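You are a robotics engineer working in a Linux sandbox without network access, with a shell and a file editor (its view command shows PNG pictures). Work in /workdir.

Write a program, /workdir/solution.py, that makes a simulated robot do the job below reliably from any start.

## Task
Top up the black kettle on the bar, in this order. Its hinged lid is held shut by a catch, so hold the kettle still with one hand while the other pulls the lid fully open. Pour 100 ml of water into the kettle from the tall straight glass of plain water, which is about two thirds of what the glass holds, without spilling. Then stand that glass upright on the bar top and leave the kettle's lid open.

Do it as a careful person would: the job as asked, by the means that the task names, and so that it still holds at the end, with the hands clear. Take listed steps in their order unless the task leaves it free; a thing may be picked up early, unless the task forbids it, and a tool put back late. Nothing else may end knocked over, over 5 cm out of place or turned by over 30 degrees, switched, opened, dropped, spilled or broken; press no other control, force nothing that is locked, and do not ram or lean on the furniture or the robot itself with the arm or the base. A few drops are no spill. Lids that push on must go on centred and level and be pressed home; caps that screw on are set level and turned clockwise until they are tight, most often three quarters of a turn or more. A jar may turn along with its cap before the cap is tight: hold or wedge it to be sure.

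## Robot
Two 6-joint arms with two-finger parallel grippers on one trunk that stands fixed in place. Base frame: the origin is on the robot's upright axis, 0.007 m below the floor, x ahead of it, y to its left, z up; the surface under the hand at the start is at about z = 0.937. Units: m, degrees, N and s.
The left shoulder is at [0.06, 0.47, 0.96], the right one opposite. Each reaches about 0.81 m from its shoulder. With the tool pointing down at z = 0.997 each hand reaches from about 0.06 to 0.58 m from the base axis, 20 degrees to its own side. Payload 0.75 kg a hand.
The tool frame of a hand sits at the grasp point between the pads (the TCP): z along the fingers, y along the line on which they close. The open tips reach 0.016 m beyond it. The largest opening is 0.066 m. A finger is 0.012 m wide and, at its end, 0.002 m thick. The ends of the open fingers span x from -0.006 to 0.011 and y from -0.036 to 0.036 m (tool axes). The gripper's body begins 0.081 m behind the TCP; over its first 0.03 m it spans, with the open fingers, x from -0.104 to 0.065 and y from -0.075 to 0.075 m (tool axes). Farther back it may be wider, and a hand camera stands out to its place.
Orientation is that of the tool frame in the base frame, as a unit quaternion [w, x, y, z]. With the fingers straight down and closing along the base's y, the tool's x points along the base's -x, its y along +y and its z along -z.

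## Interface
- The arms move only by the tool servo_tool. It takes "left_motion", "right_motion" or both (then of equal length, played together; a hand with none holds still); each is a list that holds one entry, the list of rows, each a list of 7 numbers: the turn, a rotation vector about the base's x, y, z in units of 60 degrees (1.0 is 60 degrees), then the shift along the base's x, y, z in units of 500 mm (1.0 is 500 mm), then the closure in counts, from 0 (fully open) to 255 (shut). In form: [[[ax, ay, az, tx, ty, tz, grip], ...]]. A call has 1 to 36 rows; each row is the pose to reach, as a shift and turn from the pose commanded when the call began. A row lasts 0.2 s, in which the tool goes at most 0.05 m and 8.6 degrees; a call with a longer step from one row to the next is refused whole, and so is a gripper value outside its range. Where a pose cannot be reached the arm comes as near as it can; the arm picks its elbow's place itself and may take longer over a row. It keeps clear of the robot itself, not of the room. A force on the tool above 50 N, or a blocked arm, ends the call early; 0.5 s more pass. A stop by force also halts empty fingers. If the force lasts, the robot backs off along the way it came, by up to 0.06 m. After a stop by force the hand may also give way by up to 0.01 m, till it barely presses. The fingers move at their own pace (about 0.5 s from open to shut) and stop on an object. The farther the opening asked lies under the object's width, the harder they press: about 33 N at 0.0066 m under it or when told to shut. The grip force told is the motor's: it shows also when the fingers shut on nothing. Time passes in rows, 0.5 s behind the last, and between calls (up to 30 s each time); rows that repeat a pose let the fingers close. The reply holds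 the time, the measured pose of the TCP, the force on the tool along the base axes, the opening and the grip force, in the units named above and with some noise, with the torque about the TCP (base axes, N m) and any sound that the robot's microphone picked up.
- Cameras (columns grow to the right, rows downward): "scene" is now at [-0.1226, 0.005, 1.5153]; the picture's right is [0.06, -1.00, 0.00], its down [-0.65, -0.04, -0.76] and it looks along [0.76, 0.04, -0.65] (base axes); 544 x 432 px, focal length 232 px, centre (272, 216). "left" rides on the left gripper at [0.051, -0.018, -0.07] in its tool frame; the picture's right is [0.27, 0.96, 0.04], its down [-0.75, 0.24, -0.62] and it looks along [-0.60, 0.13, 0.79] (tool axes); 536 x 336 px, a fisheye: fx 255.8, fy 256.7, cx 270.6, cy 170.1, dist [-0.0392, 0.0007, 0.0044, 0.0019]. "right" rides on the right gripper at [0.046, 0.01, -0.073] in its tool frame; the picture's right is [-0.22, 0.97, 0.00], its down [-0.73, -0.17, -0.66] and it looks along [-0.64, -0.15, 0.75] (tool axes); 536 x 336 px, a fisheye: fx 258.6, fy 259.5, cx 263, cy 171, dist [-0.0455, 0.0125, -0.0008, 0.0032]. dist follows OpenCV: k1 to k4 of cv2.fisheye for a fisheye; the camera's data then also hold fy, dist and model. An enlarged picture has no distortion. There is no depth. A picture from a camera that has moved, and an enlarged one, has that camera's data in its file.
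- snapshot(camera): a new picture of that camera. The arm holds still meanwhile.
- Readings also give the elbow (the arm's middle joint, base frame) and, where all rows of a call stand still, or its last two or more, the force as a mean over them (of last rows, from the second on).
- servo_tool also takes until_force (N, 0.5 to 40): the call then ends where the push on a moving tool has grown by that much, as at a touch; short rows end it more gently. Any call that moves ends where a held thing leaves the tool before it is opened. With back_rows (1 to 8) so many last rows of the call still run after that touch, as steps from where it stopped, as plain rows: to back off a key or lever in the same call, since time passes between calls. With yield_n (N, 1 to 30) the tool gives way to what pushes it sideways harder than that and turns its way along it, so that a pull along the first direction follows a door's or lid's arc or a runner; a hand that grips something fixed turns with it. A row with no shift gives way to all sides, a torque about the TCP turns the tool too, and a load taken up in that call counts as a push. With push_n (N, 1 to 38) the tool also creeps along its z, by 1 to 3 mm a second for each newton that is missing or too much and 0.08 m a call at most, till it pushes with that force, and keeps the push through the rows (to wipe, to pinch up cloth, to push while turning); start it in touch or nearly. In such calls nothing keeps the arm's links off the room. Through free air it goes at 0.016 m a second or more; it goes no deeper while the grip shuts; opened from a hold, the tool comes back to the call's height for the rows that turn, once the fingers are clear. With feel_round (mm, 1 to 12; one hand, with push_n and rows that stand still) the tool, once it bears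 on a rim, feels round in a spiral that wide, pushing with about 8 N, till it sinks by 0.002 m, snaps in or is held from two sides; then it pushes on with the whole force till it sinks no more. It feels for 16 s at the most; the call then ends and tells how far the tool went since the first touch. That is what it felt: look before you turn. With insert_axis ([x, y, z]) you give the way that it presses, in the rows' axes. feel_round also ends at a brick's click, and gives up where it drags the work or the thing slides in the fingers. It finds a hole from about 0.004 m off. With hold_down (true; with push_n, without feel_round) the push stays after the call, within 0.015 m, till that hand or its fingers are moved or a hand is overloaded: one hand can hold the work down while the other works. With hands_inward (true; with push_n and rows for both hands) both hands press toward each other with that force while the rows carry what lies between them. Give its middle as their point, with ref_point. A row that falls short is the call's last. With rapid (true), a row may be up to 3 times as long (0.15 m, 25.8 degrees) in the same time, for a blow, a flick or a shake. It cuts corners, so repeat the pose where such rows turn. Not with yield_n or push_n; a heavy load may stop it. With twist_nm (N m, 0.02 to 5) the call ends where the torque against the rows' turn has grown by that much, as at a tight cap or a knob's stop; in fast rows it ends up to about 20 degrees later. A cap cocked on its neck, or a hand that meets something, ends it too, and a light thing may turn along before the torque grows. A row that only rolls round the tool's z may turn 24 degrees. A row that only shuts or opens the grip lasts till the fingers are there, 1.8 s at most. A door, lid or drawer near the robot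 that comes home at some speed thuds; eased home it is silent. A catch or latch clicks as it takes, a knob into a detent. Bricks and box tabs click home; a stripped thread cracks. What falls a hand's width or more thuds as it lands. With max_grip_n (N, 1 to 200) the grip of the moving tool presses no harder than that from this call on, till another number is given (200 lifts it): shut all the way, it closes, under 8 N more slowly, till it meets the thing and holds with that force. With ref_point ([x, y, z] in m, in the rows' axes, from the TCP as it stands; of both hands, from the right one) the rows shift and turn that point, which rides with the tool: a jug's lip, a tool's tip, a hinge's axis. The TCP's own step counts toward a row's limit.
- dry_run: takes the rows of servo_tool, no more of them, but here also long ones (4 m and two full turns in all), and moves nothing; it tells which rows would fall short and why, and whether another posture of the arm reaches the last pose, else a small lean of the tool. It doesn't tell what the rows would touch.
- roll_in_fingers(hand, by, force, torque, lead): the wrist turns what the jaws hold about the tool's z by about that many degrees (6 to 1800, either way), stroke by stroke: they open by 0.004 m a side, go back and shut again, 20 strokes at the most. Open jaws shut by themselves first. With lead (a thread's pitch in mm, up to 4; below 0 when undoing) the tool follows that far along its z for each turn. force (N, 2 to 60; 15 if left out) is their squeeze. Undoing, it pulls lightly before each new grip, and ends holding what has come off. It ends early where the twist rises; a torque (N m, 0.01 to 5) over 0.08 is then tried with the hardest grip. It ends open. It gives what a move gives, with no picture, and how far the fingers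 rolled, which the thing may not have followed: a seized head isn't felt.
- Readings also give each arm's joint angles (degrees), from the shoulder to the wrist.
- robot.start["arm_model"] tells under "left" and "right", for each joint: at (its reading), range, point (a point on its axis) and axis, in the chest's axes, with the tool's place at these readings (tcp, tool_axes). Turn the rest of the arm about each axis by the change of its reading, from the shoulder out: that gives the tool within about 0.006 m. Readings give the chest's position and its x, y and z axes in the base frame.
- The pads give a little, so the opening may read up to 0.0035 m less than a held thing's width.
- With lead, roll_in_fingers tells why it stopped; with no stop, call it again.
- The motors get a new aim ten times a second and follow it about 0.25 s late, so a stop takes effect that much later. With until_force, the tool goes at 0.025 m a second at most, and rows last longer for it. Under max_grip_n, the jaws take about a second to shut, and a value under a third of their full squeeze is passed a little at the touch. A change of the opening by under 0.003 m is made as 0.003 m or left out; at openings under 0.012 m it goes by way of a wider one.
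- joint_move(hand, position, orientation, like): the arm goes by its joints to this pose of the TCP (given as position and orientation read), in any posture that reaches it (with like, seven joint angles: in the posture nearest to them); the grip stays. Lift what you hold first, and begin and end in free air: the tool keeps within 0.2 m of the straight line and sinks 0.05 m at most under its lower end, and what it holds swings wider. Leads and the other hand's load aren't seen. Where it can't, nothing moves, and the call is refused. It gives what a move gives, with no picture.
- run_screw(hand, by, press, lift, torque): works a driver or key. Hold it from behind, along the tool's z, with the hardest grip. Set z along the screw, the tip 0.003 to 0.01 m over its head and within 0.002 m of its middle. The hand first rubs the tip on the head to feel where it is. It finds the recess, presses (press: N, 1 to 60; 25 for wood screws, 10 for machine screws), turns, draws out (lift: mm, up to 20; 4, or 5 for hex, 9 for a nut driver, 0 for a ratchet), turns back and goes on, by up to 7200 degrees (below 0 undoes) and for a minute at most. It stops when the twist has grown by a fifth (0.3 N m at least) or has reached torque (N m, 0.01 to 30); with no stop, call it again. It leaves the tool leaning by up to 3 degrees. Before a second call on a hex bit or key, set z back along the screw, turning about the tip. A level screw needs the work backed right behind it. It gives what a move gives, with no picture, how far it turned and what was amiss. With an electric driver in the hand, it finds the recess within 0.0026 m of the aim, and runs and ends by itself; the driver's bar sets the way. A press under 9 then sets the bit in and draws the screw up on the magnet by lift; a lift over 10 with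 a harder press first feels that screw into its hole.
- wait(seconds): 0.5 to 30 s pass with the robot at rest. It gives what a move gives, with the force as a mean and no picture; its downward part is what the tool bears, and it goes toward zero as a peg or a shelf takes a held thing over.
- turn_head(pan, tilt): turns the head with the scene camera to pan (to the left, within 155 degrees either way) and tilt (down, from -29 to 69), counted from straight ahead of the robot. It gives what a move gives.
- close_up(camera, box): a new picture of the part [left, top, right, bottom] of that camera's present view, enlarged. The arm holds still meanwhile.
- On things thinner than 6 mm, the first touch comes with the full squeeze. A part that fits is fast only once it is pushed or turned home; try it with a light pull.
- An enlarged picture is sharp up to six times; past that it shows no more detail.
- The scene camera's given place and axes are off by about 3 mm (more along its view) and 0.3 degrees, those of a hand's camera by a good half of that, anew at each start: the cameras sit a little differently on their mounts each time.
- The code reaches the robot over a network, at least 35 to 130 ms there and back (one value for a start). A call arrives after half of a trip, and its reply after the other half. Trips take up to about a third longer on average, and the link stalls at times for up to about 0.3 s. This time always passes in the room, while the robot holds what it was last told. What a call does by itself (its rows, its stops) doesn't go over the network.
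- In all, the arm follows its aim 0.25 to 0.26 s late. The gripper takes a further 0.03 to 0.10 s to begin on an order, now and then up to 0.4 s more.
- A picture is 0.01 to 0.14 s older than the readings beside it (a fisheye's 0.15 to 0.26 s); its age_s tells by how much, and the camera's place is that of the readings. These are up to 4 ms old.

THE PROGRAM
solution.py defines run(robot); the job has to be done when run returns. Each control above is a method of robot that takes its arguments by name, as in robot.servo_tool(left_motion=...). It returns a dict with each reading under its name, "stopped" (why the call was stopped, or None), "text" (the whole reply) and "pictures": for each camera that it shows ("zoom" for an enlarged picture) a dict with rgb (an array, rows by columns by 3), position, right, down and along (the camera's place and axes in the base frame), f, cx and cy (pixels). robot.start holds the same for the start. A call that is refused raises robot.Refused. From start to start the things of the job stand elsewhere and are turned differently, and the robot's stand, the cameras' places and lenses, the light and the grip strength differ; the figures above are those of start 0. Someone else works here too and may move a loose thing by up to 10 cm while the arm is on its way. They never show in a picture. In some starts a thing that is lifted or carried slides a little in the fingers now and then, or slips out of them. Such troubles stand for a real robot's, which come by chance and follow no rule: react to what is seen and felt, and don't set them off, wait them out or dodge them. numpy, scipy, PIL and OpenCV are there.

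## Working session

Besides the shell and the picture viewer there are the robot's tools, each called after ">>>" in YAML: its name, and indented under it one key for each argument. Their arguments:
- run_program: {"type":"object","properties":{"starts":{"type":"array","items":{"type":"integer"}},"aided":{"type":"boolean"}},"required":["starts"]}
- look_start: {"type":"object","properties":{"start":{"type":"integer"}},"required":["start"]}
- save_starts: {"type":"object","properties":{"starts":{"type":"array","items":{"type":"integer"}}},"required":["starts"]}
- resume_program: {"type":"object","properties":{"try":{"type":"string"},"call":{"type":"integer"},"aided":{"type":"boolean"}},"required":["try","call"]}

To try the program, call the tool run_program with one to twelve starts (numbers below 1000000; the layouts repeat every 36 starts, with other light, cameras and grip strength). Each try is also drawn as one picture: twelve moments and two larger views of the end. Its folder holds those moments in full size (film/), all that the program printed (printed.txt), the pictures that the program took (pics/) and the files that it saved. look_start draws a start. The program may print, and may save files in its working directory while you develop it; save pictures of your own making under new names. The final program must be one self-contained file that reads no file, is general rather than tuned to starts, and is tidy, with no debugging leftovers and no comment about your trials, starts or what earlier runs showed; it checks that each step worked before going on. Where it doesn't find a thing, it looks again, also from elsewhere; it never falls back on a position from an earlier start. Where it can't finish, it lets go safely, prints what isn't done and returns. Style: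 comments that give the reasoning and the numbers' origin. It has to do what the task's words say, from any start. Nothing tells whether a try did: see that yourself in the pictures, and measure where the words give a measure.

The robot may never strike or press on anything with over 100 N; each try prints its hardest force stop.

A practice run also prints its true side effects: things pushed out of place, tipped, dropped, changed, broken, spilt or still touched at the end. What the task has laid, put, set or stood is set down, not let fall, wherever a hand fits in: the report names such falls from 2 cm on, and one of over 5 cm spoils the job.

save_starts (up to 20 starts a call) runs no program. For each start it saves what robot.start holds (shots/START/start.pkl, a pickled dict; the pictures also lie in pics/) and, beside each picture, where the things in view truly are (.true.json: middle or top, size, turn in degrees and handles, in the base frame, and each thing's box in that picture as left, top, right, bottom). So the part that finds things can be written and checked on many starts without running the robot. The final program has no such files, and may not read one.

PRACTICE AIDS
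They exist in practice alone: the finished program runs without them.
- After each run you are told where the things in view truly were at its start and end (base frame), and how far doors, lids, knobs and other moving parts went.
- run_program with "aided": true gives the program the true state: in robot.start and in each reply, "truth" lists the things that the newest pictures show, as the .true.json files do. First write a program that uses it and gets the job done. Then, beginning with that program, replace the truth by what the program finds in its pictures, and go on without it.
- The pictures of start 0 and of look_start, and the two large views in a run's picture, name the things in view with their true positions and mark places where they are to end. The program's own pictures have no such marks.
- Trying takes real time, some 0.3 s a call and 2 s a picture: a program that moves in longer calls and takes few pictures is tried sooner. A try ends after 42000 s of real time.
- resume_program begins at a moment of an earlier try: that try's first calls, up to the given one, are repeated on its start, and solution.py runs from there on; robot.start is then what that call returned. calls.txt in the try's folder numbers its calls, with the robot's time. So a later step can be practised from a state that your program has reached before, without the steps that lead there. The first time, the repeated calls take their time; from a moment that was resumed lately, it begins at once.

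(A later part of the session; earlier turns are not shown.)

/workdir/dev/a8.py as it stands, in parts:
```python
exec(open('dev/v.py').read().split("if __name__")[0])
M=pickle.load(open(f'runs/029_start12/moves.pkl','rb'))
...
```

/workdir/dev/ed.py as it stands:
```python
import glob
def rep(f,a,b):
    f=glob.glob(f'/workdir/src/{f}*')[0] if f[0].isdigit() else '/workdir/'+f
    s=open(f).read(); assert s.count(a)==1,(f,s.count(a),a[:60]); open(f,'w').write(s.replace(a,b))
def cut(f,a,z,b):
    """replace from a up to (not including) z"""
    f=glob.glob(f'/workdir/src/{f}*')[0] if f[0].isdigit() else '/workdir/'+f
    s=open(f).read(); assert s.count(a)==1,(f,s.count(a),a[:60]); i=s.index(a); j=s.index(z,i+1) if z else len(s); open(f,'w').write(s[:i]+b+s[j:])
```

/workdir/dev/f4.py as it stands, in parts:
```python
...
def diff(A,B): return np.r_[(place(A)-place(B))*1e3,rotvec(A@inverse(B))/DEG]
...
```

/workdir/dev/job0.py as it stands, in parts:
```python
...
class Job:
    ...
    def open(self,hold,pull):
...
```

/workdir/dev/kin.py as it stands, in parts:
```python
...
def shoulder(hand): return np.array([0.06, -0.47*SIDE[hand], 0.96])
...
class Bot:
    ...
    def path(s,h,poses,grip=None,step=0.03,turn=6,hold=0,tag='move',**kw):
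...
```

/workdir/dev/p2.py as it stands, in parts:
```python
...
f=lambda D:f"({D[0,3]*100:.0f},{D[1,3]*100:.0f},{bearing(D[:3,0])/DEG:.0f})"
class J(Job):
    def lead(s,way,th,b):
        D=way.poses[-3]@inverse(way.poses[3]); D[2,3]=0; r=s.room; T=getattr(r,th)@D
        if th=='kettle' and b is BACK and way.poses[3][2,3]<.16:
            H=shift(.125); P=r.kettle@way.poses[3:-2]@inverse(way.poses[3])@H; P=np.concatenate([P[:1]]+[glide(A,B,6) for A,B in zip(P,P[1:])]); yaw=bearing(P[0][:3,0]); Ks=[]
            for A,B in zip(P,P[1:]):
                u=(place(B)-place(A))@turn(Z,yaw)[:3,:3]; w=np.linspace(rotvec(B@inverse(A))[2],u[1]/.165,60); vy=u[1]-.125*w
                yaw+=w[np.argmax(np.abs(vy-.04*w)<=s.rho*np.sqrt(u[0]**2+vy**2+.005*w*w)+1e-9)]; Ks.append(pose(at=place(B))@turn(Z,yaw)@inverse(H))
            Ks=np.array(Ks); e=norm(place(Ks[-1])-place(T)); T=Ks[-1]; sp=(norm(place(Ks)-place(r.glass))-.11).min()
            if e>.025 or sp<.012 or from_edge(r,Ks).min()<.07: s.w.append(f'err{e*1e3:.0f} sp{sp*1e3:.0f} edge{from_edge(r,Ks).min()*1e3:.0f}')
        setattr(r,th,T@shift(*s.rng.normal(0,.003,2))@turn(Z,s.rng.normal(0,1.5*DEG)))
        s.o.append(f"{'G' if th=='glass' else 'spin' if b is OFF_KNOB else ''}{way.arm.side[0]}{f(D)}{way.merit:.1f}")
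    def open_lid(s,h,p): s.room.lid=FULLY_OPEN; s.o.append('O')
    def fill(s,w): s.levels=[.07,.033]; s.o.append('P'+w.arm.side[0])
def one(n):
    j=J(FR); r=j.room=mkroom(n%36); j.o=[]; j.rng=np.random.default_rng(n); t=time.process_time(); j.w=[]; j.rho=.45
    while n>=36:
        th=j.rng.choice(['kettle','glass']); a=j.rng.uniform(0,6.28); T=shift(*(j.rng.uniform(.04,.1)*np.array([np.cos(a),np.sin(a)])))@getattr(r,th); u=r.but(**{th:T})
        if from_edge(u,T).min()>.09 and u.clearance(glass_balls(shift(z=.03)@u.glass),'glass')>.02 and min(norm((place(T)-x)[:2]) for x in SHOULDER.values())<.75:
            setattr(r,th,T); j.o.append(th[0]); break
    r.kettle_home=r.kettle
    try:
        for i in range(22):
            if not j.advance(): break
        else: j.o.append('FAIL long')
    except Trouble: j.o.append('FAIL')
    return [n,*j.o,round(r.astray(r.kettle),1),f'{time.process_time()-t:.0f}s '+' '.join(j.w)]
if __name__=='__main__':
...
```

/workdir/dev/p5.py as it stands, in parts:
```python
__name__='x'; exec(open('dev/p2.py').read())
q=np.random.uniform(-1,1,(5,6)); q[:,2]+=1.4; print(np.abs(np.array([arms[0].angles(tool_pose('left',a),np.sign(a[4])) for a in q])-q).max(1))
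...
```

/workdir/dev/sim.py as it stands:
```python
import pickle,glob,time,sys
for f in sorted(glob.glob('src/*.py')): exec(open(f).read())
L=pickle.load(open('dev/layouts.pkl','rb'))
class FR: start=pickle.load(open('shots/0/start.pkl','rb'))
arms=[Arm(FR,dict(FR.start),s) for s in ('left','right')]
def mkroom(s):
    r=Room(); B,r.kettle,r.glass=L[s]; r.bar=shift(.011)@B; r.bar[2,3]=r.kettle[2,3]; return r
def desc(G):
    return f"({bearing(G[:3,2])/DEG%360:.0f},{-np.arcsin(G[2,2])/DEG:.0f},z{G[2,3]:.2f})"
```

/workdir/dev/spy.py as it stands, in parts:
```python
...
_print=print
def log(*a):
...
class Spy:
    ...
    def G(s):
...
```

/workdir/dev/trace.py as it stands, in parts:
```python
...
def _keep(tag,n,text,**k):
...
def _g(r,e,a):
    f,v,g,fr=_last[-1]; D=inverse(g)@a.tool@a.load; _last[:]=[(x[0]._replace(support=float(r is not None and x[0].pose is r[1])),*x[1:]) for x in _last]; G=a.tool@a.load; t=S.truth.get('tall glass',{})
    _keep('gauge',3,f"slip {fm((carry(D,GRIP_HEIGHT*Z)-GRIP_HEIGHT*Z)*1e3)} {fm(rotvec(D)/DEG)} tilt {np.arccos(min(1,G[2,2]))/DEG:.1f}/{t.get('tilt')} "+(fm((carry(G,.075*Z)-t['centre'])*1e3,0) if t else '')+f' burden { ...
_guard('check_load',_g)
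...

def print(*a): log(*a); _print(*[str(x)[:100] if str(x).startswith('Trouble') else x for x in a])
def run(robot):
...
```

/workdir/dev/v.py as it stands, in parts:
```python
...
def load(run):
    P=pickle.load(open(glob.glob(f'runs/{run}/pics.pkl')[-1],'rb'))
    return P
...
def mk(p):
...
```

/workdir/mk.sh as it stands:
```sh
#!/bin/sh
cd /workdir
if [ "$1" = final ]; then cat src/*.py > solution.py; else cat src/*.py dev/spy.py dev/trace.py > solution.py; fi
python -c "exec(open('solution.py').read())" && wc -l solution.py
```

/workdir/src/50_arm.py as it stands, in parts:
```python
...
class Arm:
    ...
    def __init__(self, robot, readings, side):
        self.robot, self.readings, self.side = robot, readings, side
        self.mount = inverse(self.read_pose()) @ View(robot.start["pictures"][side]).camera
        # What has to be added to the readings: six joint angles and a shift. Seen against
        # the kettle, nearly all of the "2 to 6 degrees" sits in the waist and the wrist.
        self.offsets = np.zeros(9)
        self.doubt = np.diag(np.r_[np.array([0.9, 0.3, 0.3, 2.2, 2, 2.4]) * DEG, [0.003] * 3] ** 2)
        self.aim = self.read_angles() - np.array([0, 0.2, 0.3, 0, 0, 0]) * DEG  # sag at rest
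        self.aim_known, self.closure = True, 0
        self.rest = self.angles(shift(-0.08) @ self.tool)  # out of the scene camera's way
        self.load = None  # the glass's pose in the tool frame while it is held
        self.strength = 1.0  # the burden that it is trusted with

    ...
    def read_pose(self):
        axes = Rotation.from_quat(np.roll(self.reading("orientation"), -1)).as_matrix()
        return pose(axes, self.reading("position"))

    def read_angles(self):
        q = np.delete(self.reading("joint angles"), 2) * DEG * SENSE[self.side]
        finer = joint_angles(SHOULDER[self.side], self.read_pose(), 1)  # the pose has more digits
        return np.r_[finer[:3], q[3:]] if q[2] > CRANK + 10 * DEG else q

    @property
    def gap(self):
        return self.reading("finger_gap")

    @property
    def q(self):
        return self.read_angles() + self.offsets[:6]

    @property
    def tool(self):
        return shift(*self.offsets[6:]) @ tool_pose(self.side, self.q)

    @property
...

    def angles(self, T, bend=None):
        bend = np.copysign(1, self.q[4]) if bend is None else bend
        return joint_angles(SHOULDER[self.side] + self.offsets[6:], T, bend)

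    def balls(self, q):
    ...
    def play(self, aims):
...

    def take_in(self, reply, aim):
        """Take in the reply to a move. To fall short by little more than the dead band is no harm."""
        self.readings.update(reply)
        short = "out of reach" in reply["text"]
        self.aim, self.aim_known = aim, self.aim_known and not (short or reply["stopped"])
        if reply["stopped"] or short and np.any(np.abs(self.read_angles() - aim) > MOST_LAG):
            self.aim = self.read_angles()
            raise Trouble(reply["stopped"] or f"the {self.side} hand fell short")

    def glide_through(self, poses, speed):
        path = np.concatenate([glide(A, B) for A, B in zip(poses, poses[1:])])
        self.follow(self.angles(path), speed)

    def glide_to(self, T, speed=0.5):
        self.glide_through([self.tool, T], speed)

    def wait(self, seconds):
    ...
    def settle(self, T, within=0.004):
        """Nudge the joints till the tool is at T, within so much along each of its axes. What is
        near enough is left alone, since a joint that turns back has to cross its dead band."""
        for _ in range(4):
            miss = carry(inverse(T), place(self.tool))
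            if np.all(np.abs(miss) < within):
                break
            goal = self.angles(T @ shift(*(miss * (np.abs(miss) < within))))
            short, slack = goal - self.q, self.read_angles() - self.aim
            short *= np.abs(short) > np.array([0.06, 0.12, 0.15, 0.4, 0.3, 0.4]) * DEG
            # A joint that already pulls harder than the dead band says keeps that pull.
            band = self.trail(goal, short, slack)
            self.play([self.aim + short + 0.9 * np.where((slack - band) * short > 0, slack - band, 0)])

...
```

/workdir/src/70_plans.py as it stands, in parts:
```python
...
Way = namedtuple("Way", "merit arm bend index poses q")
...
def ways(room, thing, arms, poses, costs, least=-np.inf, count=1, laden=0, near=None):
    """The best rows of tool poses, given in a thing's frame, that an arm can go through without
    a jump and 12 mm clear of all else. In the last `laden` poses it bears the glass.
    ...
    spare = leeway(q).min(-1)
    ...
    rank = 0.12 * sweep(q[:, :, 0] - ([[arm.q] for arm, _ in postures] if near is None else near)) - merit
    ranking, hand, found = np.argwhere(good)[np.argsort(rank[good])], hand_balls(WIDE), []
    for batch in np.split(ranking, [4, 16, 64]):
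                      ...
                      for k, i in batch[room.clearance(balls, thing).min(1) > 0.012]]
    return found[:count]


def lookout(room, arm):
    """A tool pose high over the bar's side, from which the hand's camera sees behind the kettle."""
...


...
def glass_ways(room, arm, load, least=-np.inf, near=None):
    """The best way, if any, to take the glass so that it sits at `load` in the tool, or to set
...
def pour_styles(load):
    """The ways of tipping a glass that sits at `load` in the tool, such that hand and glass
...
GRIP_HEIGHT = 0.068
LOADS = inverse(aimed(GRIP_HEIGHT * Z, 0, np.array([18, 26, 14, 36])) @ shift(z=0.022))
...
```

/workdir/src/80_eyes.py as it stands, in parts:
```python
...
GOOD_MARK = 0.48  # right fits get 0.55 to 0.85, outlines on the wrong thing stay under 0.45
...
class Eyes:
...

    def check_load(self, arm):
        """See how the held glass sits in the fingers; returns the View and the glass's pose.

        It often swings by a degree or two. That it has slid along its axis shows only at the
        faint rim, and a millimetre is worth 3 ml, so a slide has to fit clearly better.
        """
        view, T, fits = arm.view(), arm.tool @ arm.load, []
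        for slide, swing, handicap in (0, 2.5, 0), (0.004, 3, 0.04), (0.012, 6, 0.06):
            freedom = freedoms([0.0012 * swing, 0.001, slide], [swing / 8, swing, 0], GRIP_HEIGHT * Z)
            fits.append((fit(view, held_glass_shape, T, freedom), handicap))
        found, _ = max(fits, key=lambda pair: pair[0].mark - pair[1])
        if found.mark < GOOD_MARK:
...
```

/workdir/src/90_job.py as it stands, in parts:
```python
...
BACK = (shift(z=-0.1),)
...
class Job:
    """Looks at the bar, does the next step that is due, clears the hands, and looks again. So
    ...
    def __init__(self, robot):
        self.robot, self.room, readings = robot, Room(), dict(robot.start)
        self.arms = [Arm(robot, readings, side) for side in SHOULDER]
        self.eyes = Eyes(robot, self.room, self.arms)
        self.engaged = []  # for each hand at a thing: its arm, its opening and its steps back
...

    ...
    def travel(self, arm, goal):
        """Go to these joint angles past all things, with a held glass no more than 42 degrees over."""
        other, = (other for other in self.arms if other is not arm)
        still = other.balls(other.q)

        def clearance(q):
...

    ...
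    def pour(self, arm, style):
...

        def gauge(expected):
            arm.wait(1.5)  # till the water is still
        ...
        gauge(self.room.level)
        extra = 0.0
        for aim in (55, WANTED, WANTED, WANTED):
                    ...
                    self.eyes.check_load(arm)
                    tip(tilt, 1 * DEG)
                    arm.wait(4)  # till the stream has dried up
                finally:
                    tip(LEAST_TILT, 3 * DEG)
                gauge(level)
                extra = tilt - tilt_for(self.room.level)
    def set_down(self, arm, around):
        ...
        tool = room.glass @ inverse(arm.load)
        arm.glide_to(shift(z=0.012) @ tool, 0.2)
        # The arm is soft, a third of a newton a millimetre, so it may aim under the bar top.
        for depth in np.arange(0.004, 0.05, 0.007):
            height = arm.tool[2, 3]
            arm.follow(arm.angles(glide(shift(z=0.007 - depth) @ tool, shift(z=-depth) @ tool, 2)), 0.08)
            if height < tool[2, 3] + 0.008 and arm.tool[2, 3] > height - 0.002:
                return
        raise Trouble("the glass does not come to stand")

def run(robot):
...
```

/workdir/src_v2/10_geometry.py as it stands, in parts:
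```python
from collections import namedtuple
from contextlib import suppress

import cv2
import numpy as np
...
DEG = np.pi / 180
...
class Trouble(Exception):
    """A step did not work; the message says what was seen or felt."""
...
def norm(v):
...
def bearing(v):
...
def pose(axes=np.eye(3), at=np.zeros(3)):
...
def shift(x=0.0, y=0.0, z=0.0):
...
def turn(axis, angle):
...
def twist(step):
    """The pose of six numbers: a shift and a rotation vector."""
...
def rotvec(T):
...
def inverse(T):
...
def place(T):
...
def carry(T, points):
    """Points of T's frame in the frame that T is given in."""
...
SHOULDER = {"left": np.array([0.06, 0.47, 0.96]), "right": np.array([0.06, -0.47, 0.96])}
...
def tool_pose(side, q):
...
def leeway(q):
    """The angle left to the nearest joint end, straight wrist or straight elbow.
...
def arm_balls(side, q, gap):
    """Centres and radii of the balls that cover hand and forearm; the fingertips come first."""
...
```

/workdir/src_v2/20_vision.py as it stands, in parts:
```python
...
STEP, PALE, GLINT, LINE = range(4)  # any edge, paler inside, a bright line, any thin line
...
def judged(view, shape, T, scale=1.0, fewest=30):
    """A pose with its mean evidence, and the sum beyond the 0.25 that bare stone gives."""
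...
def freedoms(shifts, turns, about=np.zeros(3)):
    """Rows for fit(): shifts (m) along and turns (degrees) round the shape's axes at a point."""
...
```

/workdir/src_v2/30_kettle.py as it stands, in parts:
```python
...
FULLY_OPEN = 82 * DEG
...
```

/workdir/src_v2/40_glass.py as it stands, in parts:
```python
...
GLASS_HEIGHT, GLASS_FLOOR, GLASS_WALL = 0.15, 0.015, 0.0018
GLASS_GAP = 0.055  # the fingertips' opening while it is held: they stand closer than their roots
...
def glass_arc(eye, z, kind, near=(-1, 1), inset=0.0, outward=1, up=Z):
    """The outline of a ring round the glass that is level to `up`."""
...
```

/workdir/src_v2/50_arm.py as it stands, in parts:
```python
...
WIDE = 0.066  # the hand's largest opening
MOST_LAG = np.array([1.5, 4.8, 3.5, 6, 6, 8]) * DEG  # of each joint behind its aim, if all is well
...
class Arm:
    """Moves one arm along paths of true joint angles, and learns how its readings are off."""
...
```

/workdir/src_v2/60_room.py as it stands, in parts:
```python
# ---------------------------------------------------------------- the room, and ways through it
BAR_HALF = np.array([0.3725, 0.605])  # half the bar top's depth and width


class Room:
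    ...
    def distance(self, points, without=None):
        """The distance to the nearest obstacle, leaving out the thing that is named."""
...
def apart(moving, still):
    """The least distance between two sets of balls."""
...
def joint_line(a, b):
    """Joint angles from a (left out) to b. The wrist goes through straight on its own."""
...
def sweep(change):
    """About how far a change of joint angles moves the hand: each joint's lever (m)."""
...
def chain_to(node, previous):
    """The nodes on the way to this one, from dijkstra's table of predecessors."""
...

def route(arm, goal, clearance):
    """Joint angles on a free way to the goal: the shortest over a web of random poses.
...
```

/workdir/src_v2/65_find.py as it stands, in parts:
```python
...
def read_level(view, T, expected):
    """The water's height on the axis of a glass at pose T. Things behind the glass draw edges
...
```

View /workdir/pics/a.png

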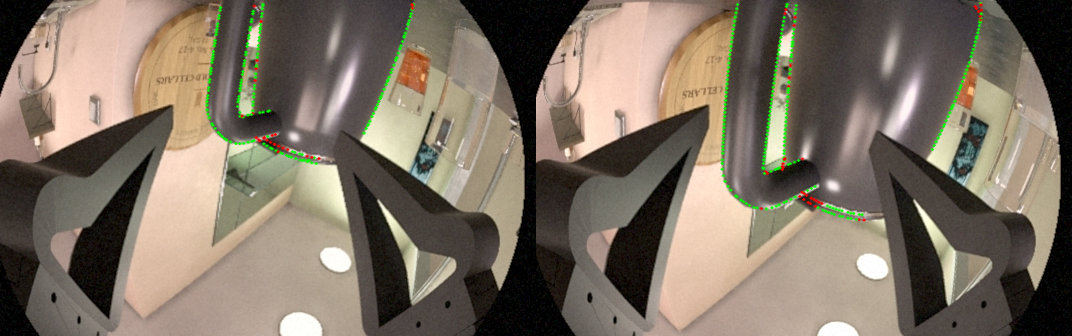

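```bash
cd /workdir && python - <<'E'
exec(open('dev/ed.py').read())
cut('50','    def take_in(self, reply, aim):','    def glide_through','''    def take_in(self, reply, aim):
        """Take in the reply to a move. To fall short by little more than the dead band is no harm."""
        self.readings.update(reply)
        self.aim = aim
        if reply["stopped"]:
            for arm in self, self.other:  # a stop makes both arms aim at where they are
                arm.aim, arm.aim_known = arm.read_angles(), False
            raise Trouble(reply["stopped"])
        if "out of reach" in reply["text"]:
            self.aim_known = False
            if np.any(np.abs(self.read_angles() - aim) > MOST_LAG):
                self.aim = self.read_angles()
                raise Trouble(f"the {self.side} hand fell short")

''')
rep('50',"        self.robot, self.readings, self.side = robot, readings, side\n","        self.robot, self.readings, self.side, self.other = robot, readings, side, None\n")
rep('50',"            short, slack = goal - self.q, self.read_angles() - self.aim\n","            short, slack = np.clip(goal - self.q, -2 * DEG, 2 * DEG), self.read_angles() - self.aim\n")
rep('50',"""            self.play([self.aim + short + 0.9 * np.where((slack - band) * short > 0, slack - band, 0)])""","""            nudge = short + 0.9 * np.where((slack - band) * short > 0, slack - band, 0)
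            self.play([self.aim + nudge / 2, self.aim + nudge])""")
rep('90',"""        self.arms = [Arm(robot, readings, side) for side in SHOULDER]
""","""        self.arms = left, right = [Arm(robot, readings, side) for side in SHOULDER]
        left.other, right.other = right, left
""")
rep('90',"""        other, = (other for other in self.arms if other is not arm)
        still = other.balls(other.q)
""","""        still = arm.other.balls(arm.other.q)
""")
# offline: routes as well
rep('dev/p2.py',"class J(Job):\n",'''class A(Arm):
    q=gap=None
    def follow(s,path,speed): s.q=path[-1]; s.far+=sweep(np.diff(path,axis=0)).sum()
class J(Job):
    def go(s,w,back=True):
        try:
            tag='to'; s.travel(w.arm,w.q[0]); w.arm.q=w.q[-1]
        except Trouble: s.w.append('errR-to'); pickle.dump((s.room,[a.q for a in s.arms],w.arm.side,w.q[0]),open(f'/tmp/r{s.n}.pkl','wb')); w.arm.q=w.q[-1]
    def home(s,*ws):
        for w in ws:
            try: s.travel(w.arm,w.arm.rest)
            except Trouble: s.w.append('errR-home'); pickle.dump((s.room,[a.q for a in s.arms],w.arm.side,w.arm.rest),open(f'/tmp/r{s.n}.pkl','wb')); w.arm.q=w.arm.rest
''')
rep('dev/p2.py',"        D=way.poses[-3]@inverse(way.poses[3]); D[2,3]=0;","        s.go(way); D=way.poses[-3]@inverse(way.poses[3]); D[2,3]=0;")
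rep('dev/p2.py',"        s.o.append(f\"{'G'","        way.arm.q=way.arm.angles(getattr(r,th)@way.poses[3]@b[-1]) if 0 else way.q[-1]; s.home(way); s.o.append(f\"{'G'")
cut('dev/p2.py',"    def open_lid(s,h,p)","def one(n)",'''    def open_lid(s,h,p):
        s.go(h); s.go(p); s.room.lid=FULLY_OPEN; h.arm.q=h.arm.angles(tool_pose(h.arm.side,h.arm.q)@BACK[0]); s.home(*sorted((h,p),key=lambda w:w.arm.side)); s.o.append('O')
    def fill(s,w):
        s.levels=[.07,.033]; s.o.append('P'+w.arm.side[0]); s.go(w); a,r=w.arm,s.room; hd=turn(Z, bearing(w.poses[3][:3, 2]))
        a.load, r.glass, r.carried = inverse(w.poses[3]) @ hd, r.glass @ hd, True; a.gap=GLASS_GAP; poses, costs, styles = pour_styles(a.load)
        try:
            s.travel(a,ways(r, "kettle", [a], poses, costs, laden=5)[0].q[0]); w=glass_ways(r,a,a.load)[0]; s.travel(a,w.q[-1])
        except (Trouble,IndexError) as e: s.w.append('errR-laden'+str(e)[:5])
        a.load,r.carried,a.gap=None,False,WIDE; a.q=a.angles(tool_pose(a.side,w.q[3])@BACK[0],w.bend); s.home(w); r.glass=pose(at=place(r.glass))
def mkjob():
    j=J(FR)
    for a in j.arms: a.__class__=A; a.q=a.rest; a.gap=WIDE; a.far=0
    return j
''')
rep('dev/p2.py',"    j=J(FR); r=j.room","    j=mkjob(); j.n=n; r=j.room")
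E
export OMP_NUM_THREADS=1; time python dev/p2.py 'range(36)'
```

```text
17 r(-4,-1,-90)0.5 r(-0,-1,-14)1.0 O Pl r(0,5,75)0.8 r(-0,2,30)0.6 0.1 9s errR-home
20 l(-3,1,75)0.5 O l(1,-4,-60)0.8 l(-3,1,-44)0.6 Pl l(4,1,31)0.2 0.1 10s errR-home
22 r(23,11,30)1.0 O Gr(-14,14,-0)0.9 Pr r(-25,2,-28)1.0 0.1 16s errR-to errR-ladenthe r
26 r(-3,-4,-75)0.8 O Pl r(-2,5,73)0.9 0.1 6s errR-home
31 r(-1,2,-90)0.8 r(-3,-1,-16)1.0 O Pl r(5,3,105)0.6 0.1 9s errR-home
33 r(-1,0,-45)0.9 O Pl r(1,1,44)1.0 0.1 6s err0 sp193 edge64 errR-home
[ 0  0  0  1  7 10 10  4  2  2]
real	2m25.812s
user	4m42.475s
sys	0m0.805s
```

```bash
cd /workdir && cat > dev/a9.py <<'E'
exec(open('dev/p2.py').read().split("if __name__")[0])
np.set_printoptions(linewidth=200,suppress=True,precision=0,legacy='1.25')
def case(n):
    j=mkjob(); j.room,qs,side,goal=pickle.load(open(f'/tmp/r{n}.pkl','rb'))
    for a,q in zip(j.arms,qs): a.q=q
    return j,j.arms[side=='right'],goal
if __name__=='__main__':
  for n in (17,20,22,26,31,33):
    j,a,g=case(n); e=np.array([a.q,g]); b=a.balls(e)
    print(n,a.side,e[0]/DEG,e[1]/DEG,'room',j.room.clearance(b)*1e3,(j.room.distance(b[0])-b[1]).argmin(1),'other',apart(b,a.other.balls(a.other.q))*1e3,place(tool_pose(a.side,e)).ravel()*100,'K',place(j.room.kettle)*100,'bar',place(j.room.bar)*100)
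E
python dev/a9.py; for s in 2 33; do grep -B3 -m1 Trouble runs/029_start$s/log.txt | cut -c1-90; done
```

```text
17 right [ 12.  28.  88. -82. -74.  63.] [  0. -34. 101.  -0. 113.  -0.] room [ 22. 129.] [42 33] other [634. 783.] [ 54. -17. 106.  22. -47. 116.] K [45. -4. 94.] bar [66. 10. 94.]
20 left [-28.  34.  79.  73. -56. -61.] [ -0. -34. 101.   0. 113.  -0.] room [ 18. 215.] [23  1] other [524. 783.] [ 53.   4. 105.  22.  47. 116.] K [42. -3. 92.] bar [68.  5. 92.]
22 right [  0. -34. 101.  -0. 113.  -0.] [ 36.  26.  89. -88.  53. 109.] room [128. -39.] [23 41] other [783. 608.] [ 22. -47. 116.  61. -26. 102.] K [ 40. -33.  93.] bar [ 64. -46.  93.]
26 right [ 16.  42.  66. -87. -80.  72.] [  0. -34. 101.  -0. 113.  -0.] room [ 24. 179.] [42 33] other [609. 783.] [ 55. -13. 105.  22. -47. 116.] K [47.  1. 93.] bar [66. 16. 93.]
31 right [ 13.  44.  60. -91. -94.  76.] [  0. -34. 101.  -0. 113.  -0.] room [ 26. 157.] [18 33] other [626. 783.] [ 53. -15. 106.  22. -47. 116.] K [40. -6. 93.] bar [65. 12. 93.]
33 right [  16.   24.   87.   72.  102. -115.] [  0. -34. 101.  -0. 113.  -0.] room [ 34. 132.] [ 0 33] other [600. 783.] [ 39. -18. 106.  22. -47. 116.] K [33. -2. 92.] bar [64. 12. 92.]
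  #191 r t428.1 [0.501 -0.052 1.061] F [-16 -8 0] gap 0.0462 0.1  
  #192 r t431.1 [0.501 -0.152 1.059] F [14 4 -5] gap 0.0462 0.1  
  #193 r t432.7 [0.501 -0.152 1.059] F [-3 -1 0] gap 0.066 0.1  
Trouble: the right arm has no free way
P2 guess glass [0.73, 0.0, 0.46, 0.47, 0.5, 0.4, 0.29, 0.34] 60 
P3 rec glass [0.75] 169 True [1 3 4] level 72.2
LEAD kettle right (200,12,z0.12) 0.99 [-12 2 -0 -45]
Trouble: the right arm has no free way
```

```bash
cd /workdir && cat > dev/a10.py <<'E'
exec(open('dev/a9.py').read().split("if __name__=='__main__':\n  for")[0])
import inspect
src=open('src/60_room.py').read(); src=src[src.index('def route'):].replace("    raise Trouble(f\"the","    print(len(nodes),_,np.isfinite(lengths[0]).sum(),np.isfinite(lengths[:,1]).sum(),[(int((np.sign(nodes[:,4])==s).sum())) for s in (1,-1)]); G.update(locals()); raise Trouble(f\"the"); G={}; exec(src)
for n in (17,20,26,31,33):
    j,a,g=case(n)
    try: j.travel(a,g)
    except Trouble: pass
    l=joint_line(a.q,g)[::5]; b=a.balls(l); print(G['clearance'](l)*1e3,(j.room.distance(b[0])-b[1]).argmin(1))
E
python dev/a10.py
```

```text
88 87 1 87 [65, 23]
[ 19.   7. -13.   1. -62. -82. -43.  -2.  46. 103.] [42  1  7 36 24  7  1 33 33 33]
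114 113 1 113 [81, 33]
[  6.   2.  19.  73.  91. 150. 205. 204. 202. 205. 215.] [23 30 31 31 11 11  9  1  1  1  1]
86 85 1 85 [64, 22]
[ 20.   5.  -4. -12. -30. -82. -91. -41.  25.  70. 121. 179.] [42 42  7 36 24 15  1  0 33 33 33 33]
69 68 1 68 [54, 15]
[ 21.   0. -10.   2.  -6. -26. -75. -91. -39.  23.  69. 122.] [24 24 11 42 36 24 17  1  0 33 33 33]
126 125 1 125 [126, 0]
[ 34.  23.  13.  36.  76.  92. 103.] [42 36 36 36 36 33 33]
```

```bash
cd /workdir && python - <<'E'
exec(open('dev/ed.py').read())
cut('60','def route(arm, goal, clearance):',None,'''def waypoints(arm, ends, rng):
    """Random joint angles: near each of the two ends, and over the way between them."""
    tools, nodes = tool_pose(arm.side, ends), []
    for q, tool in zip(ends, tools):
        far = np.minimum(rng.uniform(0.1, 1.6, (250, 1)), 1)
        spots = rng.dirichlet([0.5, 0.5], 250) @ place(tools) + rng.normal(0.09 * Z, 0.08, (250, 3))
        spots += rng.uniform(0, 0.3, (250, 1)) * (SHOULDER[arm.side] - spots) * [1, 1, 0]
        spins = rng.normal(0, [0.3, 0.3, 0.6], (250, 3))
        poses = pose(at=place(tool)) @ twist(far * np.c_[spots - place(tool), spins]) @ pose(tool[:3, :3])
        nodes += list(arm.angles(poses, np.sign(q[4])))
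    return np.array(nodes)[leeway(np.array(nodes)) > 4 * DEG]


def route(arm, goal, clearance):
    """Joint angles on a free way to the goal: the shortest over a web of random waypoints.

    If it can, it keeps 3.5 cm clear, which covers a hand that is off by 6 degrees; near its
    ends it is content with what there is.
    """
    ends, rng = np.array([arm.q, goal]), np.random.default_rng(int(arm.readings["time"]))
    at_ends = np.maximum(clearance(ends), [-np.inf, 0.004])

    def free(q):
        return clearance(q) > np.minimum(margin, (at_ends - 0.004 + 0.1 * sweep(q[:, None] - ends)).min(1))

    for margin in (0.035, 0.025, 0.018, 0.012):
        nodes = waypoints(arm, ends, rng)
        nodes = np.r_[ends, nodes[free(nodes)]]
        lengths, legs = sweep(nodes[:, None] - nodes) + 0.05, {}
        while len(legs) < 1000:
            chain = chain_to(1, dijkstra(lengths, indices=0, return_predecessors=True)[1])
            if len(chain) < 2:
                break
            for a, b in zip(chain, chain[1:]):
                if (a, b) not in legs:
                    legs[a, b] = joint_line(nodes[a], nodes[b])
                    if not free(legs[a, b]).all():
                        lengths[a, b] = np.inf
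                        break
            else:
                return np.concatenate([legs[pair] for pair in zip(chain, chain[1:])])
    raise Trouble(f"the {arm.side} arm has no free way")


''')
cut('70','    ranking, hand, found = ','    return found[:count]','''    ranking, found = np.argwhere(good)[np.argsort(rank[good])], []
    for batch in np.split(ranking, [4, 16, 64]):
        if len(batch) and len(found) < count:
            centres, radii = arm_balls("left", q[tuple(batch.T)], WIDE)
            centres += np.array([SHOULDER[postures[k][0].side] - SHOULDER["left"] for k, _ in batch])[:, None, None]
            hand = room.clearance((centres[..., :-6, :], radii[:-6]), thing)
            forearm = room.clearance((centres[..., -6:, :], radii[-6:]))
            found += [Way(merit[k, i], *postures[k], i, poses[i], q[k, i])
                      for k, i in batch[np.minimum(hand, forearm).min(1) > 0.012]]
''')
E
echo
```

```text
(no output)
```

```bash
cd /workdir && python - <<'E'
exec(open('dev/ed.py').read())
cut('70','    ranking, found = ','def lookout','''    ranking = np.argwhere(good)[np.argsort(rank[good])]
    ranked = (Way(merit[k, i], *postures[k], i, poses[i], q[k, i]) for k, i in ranking)

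    def clear(way):  # the hand may come close to the thing itself, the forearm's six balls not
        centres, radii = arm_balls(way.arm.side, way.q, WIDE)
        centres += way.arm.offsets[6:]
        return (room.clearance((centres, radii), thing).min() > 0.012
                and room.clearance((centres[:, -6:], radii[-6:])).min() > 0.012)
    return list(islice(filter(clear, ranked), count))


''')
rep('10',"from contextlib import suppress\n","from contextlib import suppress\nfrom itertools import islice\n")
rep('dev/p2.py',"f'{time.process_time()-t:.0f}s '","f'{time.process_time()-t:.0f}s {sum(a.far for a in j.arms):.0f}m '")
E
export OMP_NUM_THREADS=1; time python dev/p2.py 'range(36)'
```

```text
4 l(-2,1,105)0.5 O l(-1,-5,-92)0.9 Gl(-4,9,-0)0.7 Pl l(-3,0,-15)0.8 0.1 37s 14m errR-ladenthe l
20 l(-3,1,75)0.5 O l(1,-4,-60)0.8 l(-3,1,-44)0.6 Pl l(4,1,31)0.2 0.1 38s 13m errR-ladenthe l
29 O r(-2,3,60)1.0 r(-3,-1,60)0.8 r(-12,-2,15)1.0 Pl r(15,-4,-61)1.0 r(-3,-4,-74)0.8 0.2 52s 13m errR-home
30 l(-2,3,60)0.1 l(-4,0,31)0.9 O l(4,-1,-64)0.6 l(-0,-2,-32)0.1 Pl l(3,-0,-1)0.1 0.6 53s 13m errR-ladenthe l
31 r(-1,2,-90)0.8 r(-3,-1,-16)1.0 O Pl r(5,3,105)0.6 0.1 41s 12m errR-to
33 r(-1,0,-45)0.9 O Pl r(1,1,44)1.0 0.1 17s 10m err0 sp193 edge64
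[ 0  0  0  1  7  9 11  4  2  2]
real	7m22.445s
user	14m2.470s
sys	0m2.129s
```

```bash
cd /workdir && python - <<'E'
exec(open('dev/ed.py').read())
cut('dev/p2.py','    def go(s,w,back=True):','    def lead(','''    def travel(s,a,g):
        t=time.process_time(); case=pickle.dumps((s.room,[(x.q,x.load,x.gap) for x in s.arms],a.side,g)); f=a.far; ok=True
        try: Job.travel(s,a,g)
        except Trouble: s.w.append('errR'); a.q=g; ok=False
        s.k+=1; pickle.dump((case,ok,time.process_time()-t,a.far-f),open(f'/tmp/routes/{s.n}_{s.k}.pkl','wb'))
    def go(s,w): s.travel(w.arm,w.q[0]); w.arm.q=w.q[-1]
    def home(s,*ws):
        for w in ws: s.travel(w.arm,w.arm.rest)
''')
rep('dev/p2.py',"j.n=n;","j.n=n; j.k=0;")
E
mkdir -p /tmp/routes; export OMP_NUM_THREADS=1; python dev/p2.py '[4,20,29,30,31,17,26,33]' | cut -c1-3,60-; cat > dev/a9.py <<'E'
exec(open('dev/p2.py').read().split("if __name__")[0])
np.set_printoptions(linewidth=200,suppress=True,precision=0,legacy='1.25')
def case(f):
    c,*r=pickle.load(open(f,'rb')); j=mkjob(); j.room,qs,side,goal=pickle.loads(c)
    for a,q in zip(j.arms,qs): a.q,a.load,a.gap=q
    return j,j.arms[side=='right'],goal,r
if __name__=='__main__':
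  ts=[]
  for n in sorted(glob.glob('/tmp/routes/*')):
    j,a,g,r=case(n); e=np.array([a.q,g]); b=a.balls(e); ts.append(r[1])
    if r[1]>2.5: print(n[12:-4],r[0],round(r[1]),a.side[0],a.load is not None,(e/DEG).round().astype(int).tolist(),j.room.clearance(b)*1e3,(j.room.distance(b[0])-b[1]).argmin(1),apart(b,a.other.balls(a.other.q))*1e3)
  print(len(ts),sum(ts))
E
python dev/a9.py
```

```text
4 l,-15)0.8 0.1 63s 14m errR errR
20 1)0.2 0.1 47s 14m errR
29 4,-61)1.0 r(-3,-4,-74)0.8 0.2 49s 13m errR
30 )0.1 Pl l(3,-0,-1)0.1 0.6 63s 14m errR
31 s 12m errR
17 ,30)0.6 0.1 52s 15m 
26 
33 edge64
[0 
17_1 True 3 r False [[0, -34, 101, 0, 113, 0], [15, 27, 90, -74, -62, 59]] [129.  35.] [33 18] [783. 624.]
17_14 True 3 r False [[12, 28, 88, -82, -74, 63], [0, -34, 101, 0, 113, 0]] [ 22. 129.] [42 33] [634. 783.]
17_16 True 18 r False [[22, 32, 77, -90, -51, 75], [0, -34, 101, 0, 113, 0]] [ 21. 129.] [ 0 33] [592. 783.]
20_12 False 19 l True [[-35, 26, 83, 87, 33, -99], [-74, 21, 74, 49, 31, -76]] [38. 15.] [43  8] [607. 280.]
20_13 True 9 l True [[-74, 21, 74, 49, 31, -76], [-38, 30, 77, 82, 46, -97]] [15. 38.] [ 8 43] [280. 581.]
26_1 True 11 r False [[0, -34, 101, 0, 113, 0], [13, 22, 101, -74, -67, 54]] [179.  21.] [33 36] [783. 635.]
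26_12 True 5 r False [[16, 42, 66, -87, -80, 72], [0, -34, 101, 0, 113, 0]] [ 24. 179.] [42 33] [609. 783.]
29_18 False 24 r False [[88, 26, 98, 87, -86, -56], [0, -34, 101, 0, 113, 0]] [ 26. 177.] [30 33] [390. 783.]
30_14 False 18 l True [[-39, 16, 100, 95, 47, -113], [-71, 24, 69, 62, 41, -90]] [38. 15.] [43  8] [605. 301.]
30_15 True 13 l True [[-71, 24, 69, 62, 41, -90], [-39, 16, 100, 95, 47, -113]] [15. 38.] [ 8 43] [301. 605.]
31_1 False 17 r False [[0, -34, 101, 0, 113, 0], [10, 14, 104, -91, -65, 64]] [157.  21.] [33 36] [783. 652.]
31_14 True 3 r False [[13, 44, 60, -91, -94, 76], [0, -34, 101, 0, 113, 0]] [ 26. 157.] [18 33] [626. 783.]
4_12 False 24 l True [[-14, 27, 85, 75, -23, -68], [-67, 25, 69, 66, 47, -96]] [38. 15.] [43  8] [716. 330.]
4_13 False 24 l True [[-67, 25, 69, 66, 47, -96], [-14, 27, 85, 75, -23, -68]] [15. 38.] [ 8 43] [330. 716.]
4_2 True 3 l False [[-83, 20, 110, -95, -96, 49], [0, -34, 101, 0, 113, 0]] [ 26. 211.] [30  1] [470. 783.]
122 217.3662092960002
```

```bash
cd /workdir && python - <<'E'
exec(open('dev/ed.py').read())
cut('60','def waypoints(arm, ends, rng):',None,'''def waypoints(arm, ends, rng, count=500):
    """Random joint angles with the hand about as at either end: above the way between them, or
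    nearer to the shoulder."""
    tools, like = tool_pose(arm.side, ends), rng.integers(2, size=count)
    spots = rng.dirichlet([0.5, 0.5], count) @ place(tools) + rng.normal(0.09 * Z, 0.09, (count, 3))
    spots += rng.uniform(0, 0.35, (count, 1)) * (SHOULDER[arm.side] - spots) * [1, 1, 0]
    poses = twist(np.c_[spots, rng.normal(0, [0.25, 0.25, 0.6], (count, 3))]) @ pose(tools[like, :3, :3])
    q = arm.angles(poses, np.sign(ends[like, 4]))
    return q[leeway(q) > 4 * DEG]


def join(ends, targets, reach):
    """Grow a tree from either end toward the targets and toward the other tree till they meet
    (RRT-Connect). Returns the corners of the way, or None."""
    trees, parents = [[end] for end in ends], [[-1], [-1]]

    def grow(k, target):
        nearest = np.argmin(sweep(trees[k] - target))
        trees[k].append(reach(trees[k][nearest], target))
        parents[k].append(nearest)
        return trees[k][-1]

    for turn_of, target in zip(cycle((0, 1)), [ends[1], *targets]):
        tip = grow(turn_of, target)
        if np.array_equal(grow(1 - turn_of, tip), tip):
            out, back = ([tree[i] for i in chain_to(len(tree) - 1, up)] for tree, up in zip(trees, parents))
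            return out + back[-2::-1]
    return None


def route(arm, goal, clearance):
    """Joint angles on a free way to the goal.

    If it can, it keeps 3.5 cm clear, which covers a hand that is off by 6 degrees; near its
    ends it is content with what there is.
    """
    ends, rng = np.array([arm.q, goal]), np.random.default_rng(int(arm.readings["time"]))
    at_ends = np.maximum(clearance(ends), [-np.inf, 0.004])

    def reach(a, b):  # how far the straight way is free; it cannot end at a straight wrist
        q = joint_line(a, b)
        wanted = np.minimum(margin, (at_ends - 0.004 + 0.1 * sweep(q[:, None] - ends)).min(1))
        free = np.logical_and.accumulate(clearance(q) > wanted)
        return b if free[-1] else np.r_[[a], q[free & (np.abs(q[:, 4]) > 10 * DEG)]][-1]

    for margin in (0.035, 0.025, 0.015):
        corners = join(ends, waypoints(arm, ends, rng), reach)
        if corners:
            break
    else:
        raise Trouble(f"the {arm.side} arm has no free way")
    path = np.concatenate([ends[:1], *map(joint_line, corners, corners[1:])])
    for shares in rng.beta(0.6, 0.6, (40, 2)):  # short cuts
        i, k = (np.sort(shares) * (len(path) - 1)).round().astype(int)
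        a, b = path[i], path[k]
        gain = sweep(np.diff(path[i:k + 1], axis=0)).sum() - sweep(b - a)
        if gain > 0.01 and a[4] * b[4] and np.array_equal(reach(a, b), b):
            path = np.r_[path[:i + 1], joint_line(a, b), path[k + 1:]]
    return path[1:]


''')
rep('10',"import islice","import cycle, islice")
E
cat > dev/a10.py <<'E'
exec(open('dev/a9.py').read().split("if __name__=='__main__':\n  ts")[0])
def one(n):
    j,a,g,r=case(n); t=time.process_time(); ok=True
    try: Job.travel(j,a,g)
    except Trouble: ok=False
    return n[12:-4],ok,time.process_time()-t,a.far,r
import multiprocessing as mp
R=mp.Pool(2).map(one,sorted(glob.glob('/tmp/routes/*')))
print([(x[0],x[1],round(x[2])) for x in R if x[2]>2 or not x[1]],sum(x[2] for x in R),sum(x[3] for x in R if x[4][0]),sum(x[4][2] for x in R))
E
OMP_NUM_THREADS=1 python dev/a10.py
```

```text
[] 11.805873536 103.84679879842999 103.56375196666451
```

```bash
cd /workdir && python - <<'E'
exec(open('dev/ed.py').read())
rep('60','''    ends, rng = np.array([arm.q, goal]), np.random.default_rng(int(arm.readings["time"]))''','''    ends = np.array([arm.q, goal])''')
rep('60','def waypoints(arm, ends, rng, count=500):','def waypoints(arm, ends, count=500):')
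rep('60','waypoints(arm, ends, rng), reach','waypoints(arm, ends), reach')
s=open('src/60_room.py').read().replace('rng.','DICE.').replace("depth and width\n","depth and width\nDICE = np.random.default_rng(0)\n"); open('src/60_room.py','w').write(s)
cut('80','    def check_load(self, arm):',None,'''    def check_load(self, arm):
        """See how the held glass sits in the fingers; returns the View and the glass's pose."""
        view = arm.view()
        found = fit_held_glass(view, arm.tool @ arm.load)
        if found.mark < GOOD_MARK:
            raise Trouble("the glass is not to be seen in the hand")
        arm.load = inverse(arm.tool) @ found.pose
        return view, found.pose


''')
s=open('src/65_find.py').read().rstrip('\n')+'''


def fit_held_glass(view, guess):
    """The best Fit of the glass in the hand, which may have slid down by several centimetres.

    It often swings by a degree or two. A slide along its axis shows only at the faint rim,
    and a millimetre is worth 3 ml, so a slide has to fit clearly better than none.
    """
    fits = []
    for drop, slide, swing, handicap in ((0, 0, 2.5, 0), (0, 0.004, 3, 0.04), (0.01, 0.01, 5, 0.06),
                                         (0.035, 0.01, 5, 0.06), (0.06, 0.01, 5, 0.06)):
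        freedom = freedoms([0.0015 * swing, 0.001, slide], [swing / 8, swing, 0], (GRIP_HEIGHT + drop) * Z)
        fits.append((fit(view, held_glass_shape, guess @ shift(z=-drop), freedom), handicap))
    return max(fits, key=lambda pair: pair[0].mark - pair[1])[0]


'''
open('src/65_find.py','w').write(s)
E
cat > dev/a2.py <<'E'
exec(open('dev/v.py').read().split("if __name__")[0])
import re
_fit=fit; MK=[]
def fit(*a): r=_fit(*a); MK.append(r.mark); return r
def one(run):
    P=pickle.load(open(run,'rb')); o=[]; cur=None; L=[]; first=None
    for i,p in enumerate(P):
        if p['tag']=='gauge':
            v,sh,r=mk(p); T=p['guess'] if cur is None else v.camera@cur; MK.clear()
            if first is None: first=inverse(v.camera)@T
            f=fit_held_glass(v,T); cur=inverse(v.camera)@f.pose; D=inverse(first)@cur; d=(carry(D,GRIP_HEIGHT*Z)-GRIP_HEIGHT*Z)*1e3
            o.append(f"{MK.index(f.mark)}/{f.mark*100:.0f}:{d[0]:.0f},{d[2]:.0f},{rotvec(D)[1]/DEG:.0f}")
            if p.get('level'): L.append(read_level(v,f.pose,min(p['level'],[.072,.051,.034,.034,.034][len(L)]))*1e3)
    if L:
        a,b=map(float,re.findall(r'scene \[(\S+) (\S+)\]',open(run.replace('pics.pkl','printed.txt')).read())[0])
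        return f"{run[5:16]} {' '.join(o[:14])} | {np.round(L,1)} hand {2.7*(L[0]-L[-1]):.0f} scene {2.63*(a-b):.0f}"
import multiprocessing as mp
for x in mp.Pool(2).imap(one,sorted(glob.glob(sys.argv[1]+'/pics.pkl'))):
    if x: print(x)
E
OMP_NUM_THREADS=1 python dev/a2.py 'runs/02[3-9]*'
```

```text
023_start23 0/73:0,-0,-1 0/67:0,-0,-2 0/85:0,-0,-2 0/64:0,-0,-2 0/78:0,-0,-2 0/65:0,-0,-2 0/71:0,-0,-1 | [71.6 54.2 35.3] hand 98 scene 95
023_start35 0/71:-1,-0,-1 0/73:-1,0,-1 0/70:-0,0,-1 0/78:-0,0,-1 0/74:-0,0,-1 0/78:0,0,-0 3/70:-2,-26,1 0/73:-2,-26,1 4/68:9,-72,-7 0/42:1,-73,-5 1/52:-1,-76,-4 0/54:-8,-77,-3 0/56:-7,-77,-4 1/57:-6,-73,-5 | [86.  50.  34.1] hand 140 scene 103
026_start1/ 0/68:0,-0,-2 1/75:1,1,-2 0/75:0,1,-2 0/74:1,1,-2 0/76:0,1,-2 0/70:1,1,-2 0/75:1,1,-1 | [71.6 53.6 35.6] hand 97 scene 98
026_start24 0/77:1,0,-1 0/73:1,0,-1 0/74:1,0,-1 0/73:1,0,-1 0/74:1,-0,-1 0/71:1,-0,-1 0/75:1,-0,-1 | [70.4 50.6 34.7] hand 96 scene 101
026_start5/ 0/69:0,-0,-0 0/74:0,-0,-1 1/88:1,3,0 0/72:1,3,0 0/80:1,3,-0 0/72:2,3,-0 0/68:2,3,-0 | [72.5 42.2 30.5] hand 113 scene 104
026_start9/ 0/69:-0,-0,-0 1/65:-7,-4,-3 0/77:-8,-4,-4 0/63:-7,-4,-3 0/76:-10,-4,-4 0/63:-10,-4,-3 0/73:-10,-4,-4 | [69.8 48.8 30.5] hand 106 scene 101
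028_start1/ 0/70:-2,-0,-1 0/73:-2,-0,-1 0/86:-2,-0,-2 0/73:-2,-0,-1 0/86:-2,-0,-2 0/73:-2,-0,-1 0/76:-2,-0,-1 | [70.4 54.8 35.3] hand 95 scene 93
028_start15 0/70:1,-0,-0 0/83:0,-0,-1 0/82:0,-0,-1 0/81:0,-0,-1 0/85:0,-0,-1 0/80:0,-0,-1 0/75:0,-0,-0 | [70.4 53.3 34.4] hand 97 scene 93
028_start20 1/71:-2,3,-1 0/86:-4,3,-2 0/87:-4,3,-2 0/86:-4,3,-2 0/85:-4,3,-1 0/83:-4,3,-1 0/74:-4,3,-1 | [70.4 51.8 34.4] hand 97 scene 97
028_start30 0/80:0,-0,-1 0/86:-2,-0,-3 0/88:-1,-0,-3 0/86:-1,-0,-3 0/91:-1,-0,-3 0/85:-3,-0,-4 0/78:-6,-0,-2 | [71.3 55.1 26. ] hand 122 scene 116
029_start18 0/71:-0,-0,-1 0/71:-0,-0,-1 0/74:-0,-0,-2 0/70:-0,-0,-1 0/71:-0,-0,-2 0/68:-0,-0,-1 0/72:-0,-0,-2 | [71.6 53.3 35.6] hand 97 scene 97
029_start30 3/74:-8,-37,1 0/78:-11,-37,3 0/73:-13,-37,5 0/72:-13,-37,6 0/76:-10,-37,4 1/73:-13,-39,5 0/72:-14,-39,5 0/72:-13,-39,6 0/71:-14,-39,7 0/64:-16,-39,10 1/72:-19,-40,10 0/71:-21,-40,13 0/72:-22,-40,13 0/66:-20,-40,11 | [70.4 52.7 43.7 44. ] hand 71 scene 82
```

```bash
cd /workdir && grep 'gauge\|FILL' runs/023_start35/log.txt | cut -c1-30 | paste -sd' ' | cut -c1-420; cat > dev/a11.py <<'E'
exec(open('dev/v.py').read().split("if __name__")[0])
_fit=fit; MK=[]
def fit(*a): r=_fit(*a); MK.append(r); return r
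rim=lambda eye:glass_arc(eye, GLASS_HEIGHT - 0.001, LINE, inset=GLASS_WALL / 2)
def one(run):
    P=pickle.load(open(run,'rb')); o=[]
    for i,p in enumerate(P):
        if p['tag']=='gauge':
            v,sh,r=mk(p); MK.clear(); fit_held_glass(v,p['guess']); m=[f.mark for f in MK]
            if max(m[3:])>max(m[:2])-.04 and '029_start30' not in run: o.append(f"P{i} {[round(100*x) for x in m]} {[round(100*judged(v,rim,f.pose,1,3).mark) for f in MK]}")
    return run[5:16],*o
import multiprocessing as mp
for x in mp.Pool(2).imap(one,sorted(glob.glob('runs/02[3-9]*/pics.pkl'))):
    if x[1:]: print(*x)
E
OMP_NUM_THREADS=1 python dev/a11.py
```

```text
FILL left (345,14,z0.06) 0.35 P20 gauge [0.73, 0.73] 89 slip P21 gauge [0.75, 0.75] 93 slip FILL left (345,14,z0.06) 0.35 P27 gauge [0.72, 0.73] 88 slip P28 gauge [0.78, 0.79] 99 slip FILL left (345,14,z0.06) 0.35 P34 gauge [0.74, 0.74] 96 slip P35 gauge [0.79, 0.79] 101 sli FILL left (345,14,z0.06) 0.35 P41 gauge [0.6, 0.55] 64 slip  P42 gauge [0.73, 0.72] 99 slip FILL left (0,14,z0.06) 1.0 P53 gauge [0.73, 0.74] 91
023_start23 P41 [73, 75, 74, 65, 74] [50, 53, 51, 35, 72]
023_start35 P27 [69, 73, 72, 54, 70] [65, 67, 66, 20, 78] P41 [59, 60, 69, 70, 60] [14, 15, 63, 62, 37]
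026_start9/ P58 [63, 62, 60, 49, 59] [42, 41, 37, 14, 32]
028_start15 P34 [70, 72, 74, 65, 69] [58, 59, 58, 35, 72]
```

```bash
cd /workdir && python - <<'E'
exec(open('dev/ed.py').read())
rep('65',"(0.06, 0.01, 5, 0.06))","(0.06, 0.01, 5, 0.1))")
cut('80','    def check_load(self, arm):',None,'''    def check_load(self, arm):
        """See how the held glass sits in the fingers; returns the View and the glass's pose.
        After a slide of 15 mm it is nearly off the pads, and its water sinks out of the picture."""
        view = arm.view()
        found = fit_held_glass(view, arm.tool @ arm.load)
        if found.mark < GOOD_MARK:
            raise Trouble("the glass is not to be seen in the hand")
        arm.load = inverse(arm.tool) @ found.pose
        slid = norm(carry(arm.load, GRIP_HEIGHT * Z) - carry(LOADS[0], GRIP_HEIGHT * Z))
        if slid > 0.015:
            raise Trouble(f"the glass has slid by {1000 * slid:.0f} mm in the fingers")
        return view, found.pose


''')
rep('50','''    def angles(self, T, bend=None):''','''    @property
    def propped(self):  # in free air a laden hand hangs at least 7 mm under its aim
        return self.read_pose()[2, 3] > tool_pose(self.side, self.aim)[2, 3]

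    def angles(self, T, bend=None):''')
cut('90','        arm.glide_to(shift(z=0.012) @ tool, 0.2)','        raise Trouble("the glass does not come','''        # The arm is soft, a third of a newton a millimetre, so it may aim under the bar top.
        steps = [arm.tool, *shift(z=np.arange(0.018, -0.08, -0.007)) @ tool]
        for pair in zip(steps, steps[1:]):
            arm.glide_through(pair, 0.12)
            if arm.propped:
                return
''')
cut('90','        def gauge(expected):','        extra = 0.0','''        def gauge():
            arm.wait(1.5)  # till the water is still
            self.room.level = read_level(*self.eyes.check_load(arm), self.room.level)
            self.levels.append(self.room.level)

        gauge()
''')
rep('90','''                    tip(tilt, 1 * DEG)
''','''                    tip(tilt, 1 * DEG)
                    self.room.level = level
''')
rep('90',"gauge(level)","gauge()")
rep('dev/trace.py',"_last[-1]; D=inverse(g)","_last[-5]; D=inverse(g)")
rep('dev/trace.py',"float(r is not None and x[0].pose is r[1])","float(np.allclose(x[0].pose,a.tool@a.load))")
rep('dev/trace.py',"_keep('gauge',3,","_keep('gauge',5,")
rep('dev/trace.py',"def print(*a): log(*a); _print(*[str(x)[:100] if str(x).startswith('Trouble') else x for x in a])","""_seen=[]
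def print(*a):
    log(*a); k=str(a[0])[:20]; _seen.append(k)
    if _seen.count(k)<3: _print(*[str(x)[:90] if str(x).startswith('Trouble') else x for x in a])""")
E
./mk.sh
```

```text
1848 solution.py
```

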